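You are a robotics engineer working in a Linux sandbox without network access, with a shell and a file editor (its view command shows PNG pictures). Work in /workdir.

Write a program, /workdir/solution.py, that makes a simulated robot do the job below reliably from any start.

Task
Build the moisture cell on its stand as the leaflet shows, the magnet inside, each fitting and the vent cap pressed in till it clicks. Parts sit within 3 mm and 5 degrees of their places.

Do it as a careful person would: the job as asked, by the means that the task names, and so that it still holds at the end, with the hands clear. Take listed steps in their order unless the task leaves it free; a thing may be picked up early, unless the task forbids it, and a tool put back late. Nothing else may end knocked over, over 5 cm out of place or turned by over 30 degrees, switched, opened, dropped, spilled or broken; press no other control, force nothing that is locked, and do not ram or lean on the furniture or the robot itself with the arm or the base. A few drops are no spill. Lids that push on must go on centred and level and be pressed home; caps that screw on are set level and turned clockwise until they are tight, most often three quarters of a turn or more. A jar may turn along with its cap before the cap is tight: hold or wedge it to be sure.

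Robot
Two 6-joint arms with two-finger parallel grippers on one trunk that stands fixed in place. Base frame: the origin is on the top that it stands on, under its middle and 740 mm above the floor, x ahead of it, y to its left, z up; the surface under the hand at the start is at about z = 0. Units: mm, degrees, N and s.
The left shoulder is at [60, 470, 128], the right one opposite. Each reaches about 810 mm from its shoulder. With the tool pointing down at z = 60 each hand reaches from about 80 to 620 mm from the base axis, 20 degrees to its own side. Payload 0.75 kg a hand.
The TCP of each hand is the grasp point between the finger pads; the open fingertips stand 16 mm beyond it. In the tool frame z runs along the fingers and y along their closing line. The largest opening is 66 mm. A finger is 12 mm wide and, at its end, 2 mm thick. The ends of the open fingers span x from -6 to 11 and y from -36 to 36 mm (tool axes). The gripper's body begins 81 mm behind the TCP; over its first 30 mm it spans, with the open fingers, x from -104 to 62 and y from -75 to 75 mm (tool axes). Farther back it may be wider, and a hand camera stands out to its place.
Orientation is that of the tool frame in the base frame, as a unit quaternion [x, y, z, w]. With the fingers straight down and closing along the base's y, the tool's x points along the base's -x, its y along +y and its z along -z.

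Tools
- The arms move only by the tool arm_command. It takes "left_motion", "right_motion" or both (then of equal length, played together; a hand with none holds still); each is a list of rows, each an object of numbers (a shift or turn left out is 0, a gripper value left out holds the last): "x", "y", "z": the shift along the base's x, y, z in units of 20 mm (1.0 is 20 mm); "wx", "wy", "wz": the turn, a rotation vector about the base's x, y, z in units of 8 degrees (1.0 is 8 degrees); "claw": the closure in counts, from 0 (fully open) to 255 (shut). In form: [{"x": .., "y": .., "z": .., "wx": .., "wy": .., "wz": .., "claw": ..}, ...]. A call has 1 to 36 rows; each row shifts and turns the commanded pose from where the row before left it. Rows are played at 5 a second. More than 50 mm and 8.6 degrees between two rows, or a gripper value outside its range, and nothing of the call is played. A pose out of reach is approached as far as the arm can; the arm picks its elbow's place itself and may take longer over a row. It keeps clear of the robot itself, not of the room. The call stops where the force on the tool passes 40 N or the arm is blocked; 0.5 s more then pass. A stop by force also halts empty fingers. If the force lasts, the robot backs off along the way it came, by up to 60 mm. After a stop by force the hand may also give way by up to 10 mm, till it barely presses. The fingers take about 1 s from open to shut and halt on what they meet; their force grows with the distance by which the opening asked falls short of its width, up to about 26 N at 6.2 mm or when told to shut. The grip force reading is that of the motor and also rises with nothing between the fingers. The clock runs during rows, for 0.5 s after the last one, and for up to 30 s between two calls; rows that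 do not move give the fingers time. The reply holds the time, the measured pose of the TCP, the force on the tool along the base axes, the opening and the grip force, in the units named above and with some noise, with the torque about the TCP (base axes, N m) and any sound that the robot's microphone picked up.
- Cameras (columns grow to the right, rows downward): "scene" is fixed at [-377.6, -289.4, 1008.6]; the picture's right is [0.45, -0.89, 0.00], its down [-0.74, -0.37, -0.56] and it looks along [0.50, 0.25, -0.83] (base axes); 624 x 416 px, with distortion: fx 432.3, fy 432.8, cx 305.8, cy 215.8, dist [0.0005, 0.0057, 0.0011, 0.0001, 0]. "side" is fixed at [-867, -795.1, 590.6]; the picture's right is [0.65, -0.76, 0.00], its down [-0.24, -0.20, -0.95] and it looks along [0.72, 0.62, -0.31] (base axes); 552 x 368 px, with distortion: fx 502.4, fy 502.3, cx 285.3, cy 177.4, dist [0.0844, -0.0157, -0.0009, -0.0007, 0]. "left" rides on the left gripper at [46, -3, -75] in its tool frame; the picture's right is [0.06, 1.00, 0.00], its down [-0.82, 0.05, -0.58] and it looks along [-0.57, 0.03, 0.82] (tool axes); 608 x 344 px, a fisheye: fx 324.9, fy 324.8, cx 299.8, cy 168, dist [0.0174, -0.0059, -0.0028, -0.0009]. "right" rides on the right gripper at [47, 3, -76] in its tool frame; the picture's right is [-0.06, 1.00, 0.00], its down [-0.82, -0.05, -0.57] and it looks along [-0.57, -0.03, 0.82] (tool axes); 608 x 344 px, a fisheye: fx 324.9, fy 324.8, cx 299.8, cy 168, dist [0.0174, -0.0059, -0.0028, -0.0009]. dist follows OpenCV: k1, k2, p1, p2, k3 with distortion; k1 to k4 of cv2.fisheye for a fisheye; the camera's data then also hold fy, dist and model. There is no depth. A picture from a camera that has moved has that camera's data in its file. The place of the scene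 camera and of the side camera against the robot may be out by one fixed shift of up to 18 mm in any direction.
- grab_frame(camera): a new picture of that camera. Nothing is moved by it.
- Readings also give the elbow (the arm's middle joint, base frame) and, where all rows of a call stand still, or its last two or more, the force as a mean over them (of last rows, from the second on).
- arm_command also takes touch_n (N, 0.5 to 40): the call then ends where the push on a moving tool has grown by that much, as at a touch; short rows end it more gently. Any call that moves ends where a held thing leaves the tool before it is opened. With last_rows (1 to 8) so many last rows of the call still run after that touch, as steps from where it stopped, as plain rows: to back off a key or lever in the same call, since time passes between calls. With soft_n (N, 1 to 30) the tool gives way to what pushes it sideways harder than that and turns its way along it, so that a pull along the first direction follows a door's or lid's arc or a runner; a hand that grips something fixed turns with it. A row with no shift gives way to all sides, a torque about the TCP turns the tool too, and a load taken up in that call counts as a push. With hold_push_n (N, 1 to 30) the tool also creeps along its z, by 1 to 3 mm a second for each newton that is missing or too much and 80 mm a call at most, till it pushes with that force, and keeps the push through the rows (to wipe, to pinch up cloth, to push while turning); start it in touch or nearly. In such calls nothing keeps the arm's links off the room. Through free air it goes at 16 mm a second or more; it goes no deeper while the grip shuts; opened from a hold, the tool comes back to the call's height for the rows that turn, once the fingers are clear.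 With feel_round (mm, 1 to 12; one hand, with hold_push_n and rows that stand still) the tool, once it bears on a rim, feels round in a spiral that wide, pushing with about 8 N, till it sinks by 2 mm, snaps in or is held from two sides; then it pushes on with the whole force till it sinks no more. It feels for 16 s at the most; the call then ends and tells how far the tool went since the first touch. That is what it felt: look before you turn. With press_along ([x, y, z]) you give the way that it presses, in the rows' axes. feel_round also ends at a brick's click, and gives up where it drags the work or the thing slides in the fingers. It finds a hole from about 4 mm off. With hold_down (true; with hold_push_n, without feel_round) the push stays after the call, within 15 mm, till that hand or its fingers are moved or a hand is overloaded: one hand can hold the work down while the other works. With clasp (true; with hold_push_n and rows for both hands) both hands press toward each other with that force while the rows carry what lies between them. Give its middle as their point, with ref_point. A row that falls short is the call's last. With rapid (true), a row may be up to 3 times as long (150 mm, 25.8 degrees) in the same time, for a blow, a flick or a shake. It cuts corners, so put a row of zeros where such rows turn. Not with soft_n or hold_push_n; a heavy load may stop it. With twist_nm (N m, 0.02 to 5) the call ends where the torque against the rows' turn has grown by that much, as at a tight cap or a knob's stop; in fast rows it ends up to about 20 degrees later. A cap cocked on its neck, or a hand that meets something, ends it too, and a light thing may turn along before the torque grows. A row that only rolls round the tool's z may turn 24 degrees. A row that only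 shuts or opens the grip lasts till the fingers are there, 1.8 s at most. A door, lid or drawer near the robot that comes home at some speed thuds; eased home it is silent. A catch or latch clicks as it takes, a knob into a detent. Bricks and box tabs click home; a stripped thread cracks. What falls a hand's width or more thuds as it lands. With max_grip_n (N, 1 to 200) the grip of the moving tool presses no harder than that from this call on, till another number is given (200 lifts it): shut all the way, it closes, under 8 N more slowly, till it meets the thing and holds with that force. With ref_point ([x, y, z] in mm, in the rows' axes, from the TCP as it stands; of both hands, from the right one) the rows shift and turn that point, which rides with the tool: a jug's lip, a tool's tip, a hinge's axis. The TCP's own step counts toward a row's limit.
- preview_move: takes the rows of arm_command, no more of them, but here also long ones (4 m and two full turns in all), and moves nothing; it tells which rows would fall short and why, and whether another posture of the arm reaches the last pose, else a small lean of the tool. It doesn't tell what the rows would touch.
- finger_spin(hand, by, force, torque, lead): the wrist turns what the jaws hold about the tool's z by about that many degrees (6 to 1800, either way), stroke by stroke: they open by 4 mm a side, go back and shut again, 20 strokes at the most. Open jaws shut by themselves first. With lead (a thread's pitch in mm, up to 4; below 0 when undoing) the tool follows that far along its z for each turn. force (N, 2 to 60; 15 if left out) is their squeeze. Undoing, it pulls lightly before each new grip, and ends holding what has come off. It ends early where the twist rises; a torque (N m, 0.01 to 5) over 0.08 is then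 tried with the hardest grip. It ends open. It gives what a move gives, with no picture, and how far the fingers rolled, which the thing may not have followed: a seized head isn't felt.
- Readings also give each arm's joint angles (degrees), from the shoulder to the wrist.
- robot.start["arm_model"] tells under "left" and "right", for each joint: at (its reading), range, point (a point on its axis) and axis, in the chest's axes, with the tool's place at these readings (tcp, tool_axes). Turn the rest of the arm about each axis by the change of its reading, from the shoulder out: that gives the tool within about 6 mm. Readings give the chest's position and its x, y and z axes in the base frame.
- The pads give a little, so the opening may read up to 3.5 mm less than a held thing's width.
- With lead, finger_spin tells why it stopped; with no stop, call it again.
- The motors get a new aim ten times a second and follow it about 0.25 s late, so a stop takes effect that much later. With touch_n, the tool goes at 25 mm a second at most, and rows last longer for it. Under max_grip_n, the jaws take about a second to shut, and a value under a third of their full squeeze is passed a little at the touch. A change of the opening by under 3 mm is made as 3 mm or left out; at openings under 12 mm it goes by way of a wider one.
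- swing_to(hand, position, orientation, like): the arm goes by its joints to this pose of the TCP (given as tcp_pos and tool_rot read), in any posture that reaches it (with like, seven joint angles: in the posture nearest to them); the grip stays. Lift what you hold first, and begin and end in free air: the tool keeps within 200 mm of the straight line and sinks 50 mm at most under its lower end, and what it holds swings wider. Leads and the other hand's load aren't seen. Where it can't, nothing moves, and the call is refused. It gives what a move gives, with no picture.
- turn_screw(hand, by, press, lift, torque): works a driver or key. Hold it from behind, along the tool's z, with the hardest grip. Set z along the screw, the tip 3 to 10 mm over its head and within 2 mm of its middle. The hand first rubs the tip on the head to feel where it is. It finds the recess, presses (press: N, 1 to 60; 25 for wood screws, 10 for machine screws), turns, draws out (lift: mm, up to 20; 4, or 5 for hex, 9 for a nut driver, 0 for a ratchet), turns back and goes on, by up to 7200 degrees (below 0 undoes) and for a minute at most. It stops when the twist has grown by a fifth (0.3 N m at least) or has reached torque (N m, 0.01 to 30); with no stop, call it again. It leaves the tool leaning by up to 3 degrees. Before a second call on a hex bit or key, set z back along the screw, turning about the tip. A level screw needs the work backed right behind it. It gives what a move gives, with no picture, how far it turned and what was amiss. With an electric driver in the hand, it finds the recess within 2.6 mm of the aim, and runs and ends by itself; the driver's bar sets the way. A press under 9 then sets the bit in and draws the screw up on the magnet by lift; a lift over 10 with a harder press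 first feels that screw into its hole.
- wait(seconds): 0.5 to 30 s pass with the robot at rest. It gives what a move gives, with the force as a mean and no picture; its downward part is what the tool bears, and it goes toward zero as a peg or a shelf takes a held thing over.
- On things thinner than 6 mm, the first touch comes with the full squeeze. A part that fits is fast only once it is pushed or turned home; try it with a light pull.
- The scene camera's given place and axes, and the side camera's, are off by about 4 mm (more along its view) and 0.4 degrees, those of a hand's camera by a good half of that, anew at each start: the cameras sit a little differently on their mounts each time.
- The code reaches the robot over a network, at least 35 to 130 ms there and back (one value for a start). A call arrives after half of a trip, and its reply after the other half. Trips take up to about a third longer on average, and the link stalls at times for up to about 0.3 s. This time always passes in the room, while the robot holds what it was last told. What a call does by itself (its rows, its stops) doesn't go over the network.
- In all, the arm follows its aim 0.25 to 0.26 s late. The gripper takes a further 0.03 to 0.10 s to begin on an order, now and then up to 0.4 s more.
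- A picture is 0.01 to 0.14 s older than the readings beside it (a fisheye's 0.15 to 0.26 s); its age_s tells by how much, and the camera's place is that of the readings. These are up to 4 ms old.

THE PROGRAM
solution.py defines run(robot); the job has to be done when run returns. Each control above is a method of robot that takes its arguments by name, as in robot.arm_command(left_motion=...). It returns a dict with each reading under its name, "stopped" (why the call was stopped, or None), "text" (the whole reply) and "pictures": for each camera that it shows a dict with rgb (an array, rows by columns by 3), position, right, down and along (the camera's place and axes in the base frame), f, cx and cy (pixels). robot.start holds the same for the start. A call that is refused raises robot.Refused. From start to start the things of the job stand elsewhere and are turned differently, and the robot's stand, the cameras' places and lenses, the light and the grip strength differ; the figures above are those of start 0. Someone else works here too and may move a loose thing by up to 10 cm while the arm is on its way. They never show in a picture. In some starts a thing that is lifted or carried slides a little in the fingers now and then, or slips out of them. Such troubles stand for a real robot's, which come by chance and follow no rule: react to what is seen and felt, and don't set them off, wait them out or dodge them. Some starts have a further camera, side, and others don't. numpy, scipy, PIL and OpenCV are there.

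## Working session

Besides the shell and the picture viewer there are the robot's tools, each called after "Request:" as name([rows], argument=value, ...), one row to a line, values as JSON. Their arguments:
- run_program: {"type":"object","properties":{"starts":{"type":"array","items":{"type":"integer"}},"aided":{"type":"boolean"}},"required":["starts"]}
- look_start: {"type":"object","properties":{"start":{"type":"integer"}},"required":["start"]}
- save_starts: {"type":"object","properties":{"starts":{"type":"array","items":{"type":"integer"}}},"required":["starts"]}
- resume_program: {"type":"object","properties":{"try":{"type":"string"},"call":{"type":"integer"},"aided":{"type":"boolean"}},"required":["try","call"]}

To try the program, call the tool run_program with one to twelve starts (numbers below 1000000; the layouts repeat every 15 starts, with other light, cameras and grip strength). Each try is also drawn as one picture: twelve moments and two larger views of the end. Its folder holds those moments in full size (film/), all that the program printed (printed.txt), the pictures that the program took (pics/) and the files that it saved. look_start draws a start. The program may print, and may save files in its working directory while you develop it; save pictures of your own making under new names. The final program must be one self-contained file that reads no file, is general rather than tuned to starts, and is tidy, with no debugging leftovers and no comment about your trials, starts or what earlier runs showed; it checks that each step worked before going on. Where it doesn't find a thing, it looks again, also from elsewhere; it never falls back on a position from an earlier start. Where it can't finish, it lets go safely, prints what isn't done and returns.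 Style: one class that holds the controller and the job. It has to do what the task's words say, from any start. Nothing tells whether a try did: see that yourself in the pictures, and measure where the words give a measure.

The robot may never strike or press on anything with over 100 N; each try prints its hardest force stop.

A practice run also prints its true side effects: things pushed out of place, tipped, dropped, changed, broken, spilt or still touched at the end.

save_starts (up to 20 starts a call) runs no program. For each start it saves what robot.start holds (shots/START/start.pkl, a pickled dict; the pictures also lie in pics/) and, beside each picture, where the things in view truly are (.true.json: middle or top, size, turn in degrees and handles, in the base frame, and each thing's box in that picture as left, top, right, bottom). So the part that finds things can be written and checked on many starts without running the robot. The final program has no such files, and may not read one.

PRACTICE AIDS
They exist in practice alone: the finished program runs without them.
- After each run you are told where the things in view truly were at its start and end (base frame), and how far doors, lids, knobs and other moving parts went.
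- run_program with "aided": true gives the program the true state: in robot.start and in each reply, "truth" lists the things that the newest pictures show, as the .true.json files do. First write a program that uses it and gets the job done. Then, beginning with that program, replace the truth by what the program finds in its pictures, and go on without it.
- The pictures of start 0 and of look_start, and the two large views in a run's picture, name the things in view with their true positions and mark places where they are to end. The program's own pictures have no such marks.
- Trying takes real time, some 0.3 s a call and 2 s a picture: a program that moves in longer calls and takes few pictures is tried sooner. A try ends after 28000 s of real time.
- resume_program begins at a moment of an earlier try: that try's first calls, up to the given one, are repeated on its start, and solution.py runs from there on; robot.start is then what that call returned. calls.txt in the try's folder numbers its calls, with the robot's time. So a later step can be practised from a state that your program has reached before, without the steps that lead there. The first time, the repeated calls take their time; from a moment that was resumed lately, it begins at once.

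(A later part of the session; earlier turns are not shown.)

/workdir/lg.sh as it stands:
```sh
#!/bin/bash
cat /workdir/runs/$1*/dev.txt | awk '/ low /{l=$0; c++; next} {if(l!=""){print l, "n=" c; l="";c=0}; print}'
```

```bash
cd /workdir; for s in 53 57 65; do echo "#### $s"; ./lg.sh 033_start$s | sed -n '/checkpoint lid/,$p' | grep -v holder | cut -c1-200 | head -24; done
```

```text
#### 53
== checkpoint lid 188 t 366.3 real 655.91
  sight rack [ 0.6  0.2  0.0] 0 match 0.92 sight 0.88 view 43 [0.92]
  sight rack [-0.2  0.3  0.0] 0 match 0.79 sight 0.84 view 44 [0.79]
  confirm rack [ 198.1 -197.3    2.1] -120 0 0.88 over 2.05
plan septum stopper left 39.9 [-64.6  46.6  50.9 -46.8  59.8  73.6] lean 48.0 16.0
  sight septum stopper [-0.3  7.6 -0.0] 0 match 0.17 sight 0.92 view 45 [0.17]
  sight rack [ 0.5  0.7  0.0] 0 match 0.89 sight 0.9 view 46 [0.89]
  sight rack [-0.6 -0.0 -0.0] 0 match 0.83 sight 0.84 view 47 [0.83]
  confirm rack [ 198.2 -196.9    2.2] -121 0 0.9 over 2.2
plan septum stopper left 39.9 [-64.6  46.6  51.0 -46.8  59.8  73.7] lean 48.0 16.0
  sight septum stopper [ 2.4 12.0 -0.0] 0 match 0.17 sight 1.0 view 48 [0.17]
  sight septum stopper [-0.0 -1.0 -0.0] 0 match 1.0 sight 1.0 view 49 [1.0, 1.0, 0.32, 1.0]
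  sight septum stopper [-0.1  0.0 -0.0] 0 match 1.0 sight 1.0 view 50 [1.0]
  confirm septum stopper [ 217.2 -165.2   93.2] -121 0 1.0 over 1.19
plan septum stopper left 39.75 [-64.6  46.8  50.7 -46.8  59.8  73.6] lean 48.0 16.0
  sight septum stopper [ 7.4 14.2 -0.0] 0 match 0.17 sight 1.0 view 51 [0.17]
  sight septum stopper [ 0.3  0.2 -0.0] 0 match 1.0 sight 1.0 view 52 [1.0, 1.0, 0.32, 1.0]
  sight septum stopper [-0.2 -0.5 -0.0] 0 match 1.0 sight 1.0 view 53 [1.0]
  confirm septum stopper [ 217.3 -165.1   92.3] -121 0 1.0 over 0.33
plan septum stopper left 39.67 [-64.6  46.8  50.7 -46.8  59.8  73.7] lean 48.0 16.0
  sight septum stopper [-3.6  3.8 -0.0] 0 match 0.15 sight 1.0 view 54 [0.15]
  sight septum stopper [ 0.4  0.2 -0.0] 0 match 1.0 sight 1.0 view 55 [1.0, 1.0, 0.32, 1.0]
  sight septum stopper [-1.1 -0.2 -0.0] 0 match 1.0 sight 1.0 view 56 [1.0]
  confirm septum stopper [ 217.3 -165.4   94.9] -121 0 1.0 over 2.92
#### 57
== checkpoint lid 202 t 399.4 real 633.49
  sight rack [ 1.7  1.3  0.0] 0 match 0.81 sight 0.88 view 46 [0.81]
  sight rack [-1.1 -0.6  0.0] 0 match 0.89 sight 0.91 view 47 [0.89]
  confirm rack [ 259.1 -197.1    2.6] -52 0 0.82 over 2.56
plan septum stopper right 43.95 [ 74.3  12.3 101.0 -26.4  83.2 125.9] lean 28.0 16.0
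  sight septum stopper [ 1.1  3.3  0.0] 0 match 0.31 sight 1.0 view 48 [0.31]
  sight rack [ 0.5  0.2  0.0] 0 match 0.82 sight 0.89 view 49 [0.82]
  sight rack [-0.8 -0.6  0.0] 0 match 0.91 sight 0.91 view 50 [0.91]
  confirm rack [ 259.2 -197.2    2.6] -52 0 0.87 over 2.61
plan septum stopper right 43.95 [ 74.3  12.3 101.0 -26.4  83.2 125.9] lean 28.0 16.0
  sight septum stopper [ 1.2  3.6  0.0] 0 match 0.29 sight 1.0 view 51 [0.29]
  sight septum stopper [ 0.1 -0.6 -0.0] 0 match 1.0 sight 1.0 view 52 [1.0, 1.0, 0.37, 1.0]
  sight septum stopper [-1.0  0.1 -0.0] 0 match 1.0 sight 1.0 view 53 [1.0]
  confirm septum stopper [ 235.6 -168.3   95.2] -52 0 1.0 over 3.23
plan septum stopper right 43.56 [ 74.4  12.2 101.2 -26.4  83.2 125.9] lean 28.0 16.0
  sight septum stopper [ 1.3  3.6  0.0] 0 match 0.29 sight 1.0 view 54 [0.29]
  sight septum stopper [ 0.3  0.3 -0.0] 0 match 1.0 sight 1.0 view 55 [1.0, 1.0, 0.45, 1.0]
  sight septum stopper [-0.8 -0.3 -0.0] 0 match 1.0 sight 1.0 view 56 [1.0]
  confirm septum stopper [ 235.5 -168.2   95.6] -52 0 1.0 over 3.55
plan septum stopper right 43.68 [ 74.4  12.2 101.1 -26.4  83.2 125.9] lean 28.0 16.0
  sight septum stopper [ 1.6  2.8  0.0] 0 match 0.29 sight 1.0 view 57 [0.29]
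  sight septum stopper [ 0.3  0.0 -0.0] 0 match 1.0 sight 1.0 view 58 [1.0, 1.0, 0.42, 1.0]
  sight septum stopper [-0.9 -0.1  0.0] 0 match 1.0 sight 1.0 view 59 [1.0]
  confirm septum stopper [ 235.4 -168.2   95.6] -52 0 1.0 over 3.6
#### 65
== checkpoint lid 192 t 395.1 real 639.82
  sight rack [ 0.8  0.5  0.0] 0 match 0.92 sight 0.93 view 45 [0.92]
  sight rack [-0.1  0.6  0.0] 0 match 0.84 sight 0.9 view 46 [0.84]
  confirm rack [ 234.1 -128.3    1.6] -119 0 0.89 over -10.4
  candidates rack [(0.5, [234.0, -128.0, 1.0], 0)]
  sight rack [-0.4 -0.3  0.0] 0 match 0.92 sight 0.89 view 48 [0.92]
  sight rack [ 0.4  0.5  0.0] 0 match 0.81 sight 0.9 view 49 [0.81]
  confirm rack [ 234.0 -128.3    0.9] -119 0 0.84 over -11.11
  candidates rack [(0.4, [234.0, -128.0, 0.0], 0)]
  candidates rack [(0.4, [235.0, -128.0, -0.0], 0)]
  candidates rack [(0.2, [234.0, -127.0, 0.0], 0)]
  candidates rack [(0.4, [235.0, -128.0, 0.0], 0)]
  candidates rack [(0.4, [234.0, -128.0, 0.0], 0)]
  candidates rack [(0.1, [234.0, -129.0, 1.0], 0)]
  candidates rack []
  candidates rack [(0.2, [236.0, -126.0, -1.0], 0)]
  candidates rack [(0.2, [233.0, -127.0, 1.0], 0)]
  candidates rack [(0.3, [234.0, -126.0, -0.0], 0)]
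  candidates rack [(0.2, [232.0, -131.0, -0.0], 0)]
  candidates rack [(0.3, [235.0, -129.0, 0.0], 0)]
  candidates rack [(0.5, [233.0, -130.0, -0.0], 0)]
  candidates rack []
  candidates rack []
  candidates rack [(0.0, [236.0, -122.0, -0.0], 0)]
```

```bash
cd /workdir; ./lg.sh 033_start56 | sed -n '/checkpoint platinum/,$p' | grep -v holder | cut -c1-230 | head -70; echo; ./lg.sh 033_start64 | sed -n '/checkpoint vessel/,/checkpoint magnet/p' | grep -v holder | cut -c1-200; grep "magnet" runs/033_start64/dev.txt | grep MOVED
```

```text
== checkpoint platinum electrode 446 t 791.1 real 1051.21
  sight rack [-0.6 -0.5 -0.0] 0 match 1.0 sight 0.75 view 66 [1.0]
  sight rack [ 0.3  1.8 -0.0] 0 match 0.56 sight 0.85 view 67 [0.56]
  confirm rack [ 276.2 -296.1   -1.8] -112 0 0.87 over -1.85
plan drying tube right 60.62 [ 34.0 -31.3 130.4  -0.6  67.4  -5.9] lean 15.0 22.0
  sight rack [ 3.2  9.4  0.0] 0 match 0.76 sight 0.24 view 68 [0.76]
       low [ -0.0   5.9 -16.4] [-0.1  1.1  1.0] n=6
  grip miss [ 0.1  0.5  1.7  0.1 -0.0 -0.2] moved [ 0.0 -0.1  0.4 -0.0  0.0 -0.1] op 19.9
  placing 30.18 0.0
      T 466 drying tube true-believed [ -3.8 -10.1  -0.6] tilt 3 bel 0.41
  cell 69 [ 0.4 -0.6  0.1  0.0 -0.0  0.8] 0.59 0.77
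  load 69 [-0.2 -0.1 -0.7  0.1 -0.3 -0.0] 0.14 | [ 0.4 -1.0 -6.8 -0.2 -0.1 -0.2] 0.3 
       low [-0.9  0.4 80.1] [ 1.4  5.2  5.2] n=10
  BLOCKED 11.01 start 12.0 aside (0, 0)
      T 484 drying tube true-believed [ -3.6 -10.8  -0.3] tilt 3 bel 0.11
  cell 70 [-0.2 -0.0  0.0 -0.0  0.0 -0.2] 0.57 0.77
  load 70 [ 0.0 -0.0  0.2  0.1  0.1 -0.0] 0.1 | [ 1.4  0.3 -7.4  0.2 -0.5  0.1] 0.45 
       low [  2.5  11.0  77.3] [ 1.8  4.2  9.9] n=7
  BLOCKED 10.73 start 12.0 aside (0, 1.9)
      T 499 drying tube true-believed [ -3.7 -10.1  -0.3] tilt 3 bel 0.21
  cell 71 [ 0.4 -0.2  0.1 -0.0 -0.0  0.3] 0.6 0.75
  load 71 [ 0.1 -0.0  0.2  0.0  0.1 -0.0] 0.14 | [ 0.4 -1.3 -6.9 -0.6 -0.2 -0.4] 0.41 
       low [  0.4  14.5  76.2] [ 1.8  6.2  9.4] n=7
  BLOCKED 10.62 start 12.0 aside (0, -1.9)
      T 514 drying tube true-believed [ -3.0 -11.8   0.2] tilt 4 bel 0.09
  cell 72 [-0.2 -0.1  0.1 -0.0 -0.0  0.2] 0.61 0.77
  load 72 [-0.0 -0.0 -0.1  0.1 -0.0 -0.0] 0.14 | [ 1.3 -1.4 -7.3 -0.5 -0.5 -0.4] 0.41 
       low [  4.0  17.7  73.3] [-0.3  3.4  8.4] n=7
  BLOCKED 10.33 start 12.0 aside (1.9, 0)
      T 526 drying tube true-believed [ -3.8 -12.3   0.0] tilt 4 bel 0.04
  cell 73 [ 0.2  0.2  0.1 -0.0 -0.0  0.3] 0.6 0.76
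  load 73 [-0.0 -0.0  0.1  0.0 -0.0  0.0] 0.24 | [ 1.3 -1.4 -7.3 -0.5 -0.5 -0.4] 0.41 
       low [  1.2   3.1  72.5] [ 1.1  3.7  7.2] n=8
  BLOCKED 10.25 start 12.0 aside (-1.9, 0)
      T 542 drying tube true-believed [ -3.6 -12.7   0.6] tilt 5 bel 0.45
  cell 74 [-0.1 -0.2  0.1 -0.0  0.0 -0.1] 0.66 0.77
  load 74 [ 0.0  0.0  0.0 -0.0  0.0 -0.0] 0.1 | [ 1.4 -1.4 -7.5 -0.5 -0.4 -0.4] 0.52 SLID
      T 544 drying tube true-believed [ -5.0 -13.7   7.8] tilt 4 bel 0.47
  cell 75 [ 0.3 -0.2 -0.0 -0.0 -0.0  0.0] 0.51 0.77
  load 75 [ 0.0  0.1  0.2 -0.1  0.0 -0.0] 0.26 | [ 1.6  1.5  0.3  0.1 -0.3  0.4] 0.35 
       low [ 3.0  6.1 -2.2] [ 2.0  6.3  4.2] n=13
press right 26.78 [75.4 15.1 63.4 -1.7 90.9 -1.7] 12.0
  cell 76 [-0.5 -0.4 -0.2  0.0 -0.0 -0.3] 0.84 0.52
       low [  8.5   1.0  67.1] [ 2.2  7.6  7.0] n=6
       push 12 [179.4 -16.8 247.2] [  1.7   4.2  14.7]
       push 19 [179.5 -17.1 247.1] [  2.0   4.4  19.6]
       push 26 [179.8 -18.0 246.8] [ 0.6 -0.4 23.4]
       push 32 [179.7 -18.6 246.7] [ 1.3 -1.5 28.4]
       push 38 [180.3 -18.2 246.9] [  1.7   0.8  34.6]
      T MOVED 578 arm_command septum stopper [156.0  -5.0 165.0] -> [155.0  -1.0 164.0] tilt 0 yaw -98.0
      T MOVED 578 arm_command dosing tip [ 138.0   11.0  148.0] -> [ 138.0   15.0  146.0] tilt 0 yaw 130.0
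      T MOVED 578 arm_command drain tip [140.0 -21.0 140.0] -> [139.0 -18.0 140.0] tilt 0 yaw -128.0
      T MOVED 578 arm_command platinum electrode [ 171.0   13.0  154.0] -> [ 171.0   16.0  153.0] tilt 0 yaw 59.0
      T MOVED 578 arm_command drying tube [178.0 -36.0 207.0] -> [176.0 -31.0 208.0] tilt 0 yaw 122.0
press right 27.63 [75.4 15.1 63.4 -1.7 90.9 -1.7] 12.0
  cell 77 [-0.1  0.9  0.1 -0.0  0.0 -0.6] 0.76 0.56
       low [-4.3 -0.9 66.2] [ 2.1  7.5  7.0] n=6
       push 12 [179.2 -17.5 247.1] [  2.9   4.2  15.1]
       push 19 [179.9 -18.4 246.9] [ 0.0 -2.4 17.0]
       push 26 [179.9 -18.9 246.8] [ 0.0 -2.5 23.8]
       push 32 [180.4 -19.2 246.4] [  1.5   2.8  32.5]
       push 38 [180.3 -19.5 246.3] [-0.3 -1.9 34.8]
      T MOVED 594 arm_command septum stopper [155.0  -4.0 165.0] -> [155.0  -1.0 164.0] tilt 0 yaw -99.0
      T MOVED 594 arm_command dosing tip [ 138.0   11.0  147.0] -> [ 138.0   15.0  146.0] tilt 0 yaw 130.0
      T MOVED 594 arm_command drain tip [140.0 -21.0 140.0] -> [139.0 -18.0 140.0] tilt 0 yaw -129.0
      T MOVED 594 arm_command platinum electrode [ 170.0   13.0  154.0] -> [ 171.0   16.0  153.0] tilt 0 yaw 59.0
      T MOVED 594 arm_command drying tube [177.0 -35.0 208.0] -> [175.0 -31.0 208.0] tilt 0 yaw 123.0
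press right 27.6 [75.4 15.1 63.4 -1.7 90.9 -1.7] 12.0
  cell 78 [ 0.0  0.1  0.0 -0.0  0.0 -0.3] 0.72 0.56
       low [ 0.7 -6.1 67.6] [ 1.6  7.0  6.9] n=6

== checkpoint vessel 162 t 289.1 real 564.34
  sight magnet [ 0.6  0.8  0.0] 0 match 1.0 sight 1.0 view 37 [1.0, 1.0]
  sight magnet [-0.5 -0.9  0.0] 0 match 1.0 sight 1.0 view 38 [1.0]
  confirm magnet [ 130.1 -215.7    7.9] 143 0 1.0 over 3.94
plan magnet right 29.13 [ 67.2  -5.4 141.7  16.0  39.1 -70.7] lean 12.0 8
  sight magnet [ 0.8 -0.2  0.0] 0 match 1.0 sight 1.0 view 39 [1.0]
       low [ -2.6   0.3 -10.3] [ 0.3  0.2  2.3] n=6
  grip miss [ 0.1  0.2  1.0  0.2 -0.1 -0.2] moved [ 0.4  0.5  0.5 -0.2  0.2  0.0] op 7.1
  placing 12.45 14.0
      T 182 magnet true-believed [-3.3  0.2 -1.0] tilt 1 bel 0.54
       low [10.8  6.5 -7.4] [ 0.4  0.1  2.8] n=7
  magnet inside 41 [-1.0 -5.3 -1.1 -1.1  1.1 78.9] 0.63 1.0
== checkpoint magnet 199 t 354.9 real 631.08
```

```bash
cd /workdir; ls; wc -l src/*.py
```

```text
__pycache__
build.py
cam.py
core.py
dev.py
dumptruth.py
ed.py
exp
fake.py
final.py
lg.sh
lint.py
m_cal.py
m_cal2.py
m_cal3.py
m_cal4.py
m_cand.py
m_det.py
m_f2.py
m_fall.py
m_fing.py
m_hold.py
m_hold2.py
m_hold3.py
m_ins.py
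m_lid.py
m_mot.py
m_mot2.py
m_mot3.py
m_plan.py
m_plan2.py
m_play.py
m_prev.py
m_prev2.py
m_reg.py
m_route.py
m_slide.py
m_st.py
m_st2.py
m_steps.py
m_ves.py
m_ves2.py
meas.py
mont.py
mont2.py
off.py
pics
runs
shots
solution.py
src
start0
v
  213 src/a_geom.py
  249 src/b_vision.py
  576 src/c_things.py
  174 src/d_control.py
  190 src/e_route.py
  170 src/f_find.py
  205 src/g_handle.py
  211 src/h_place.py
 1988 total
```

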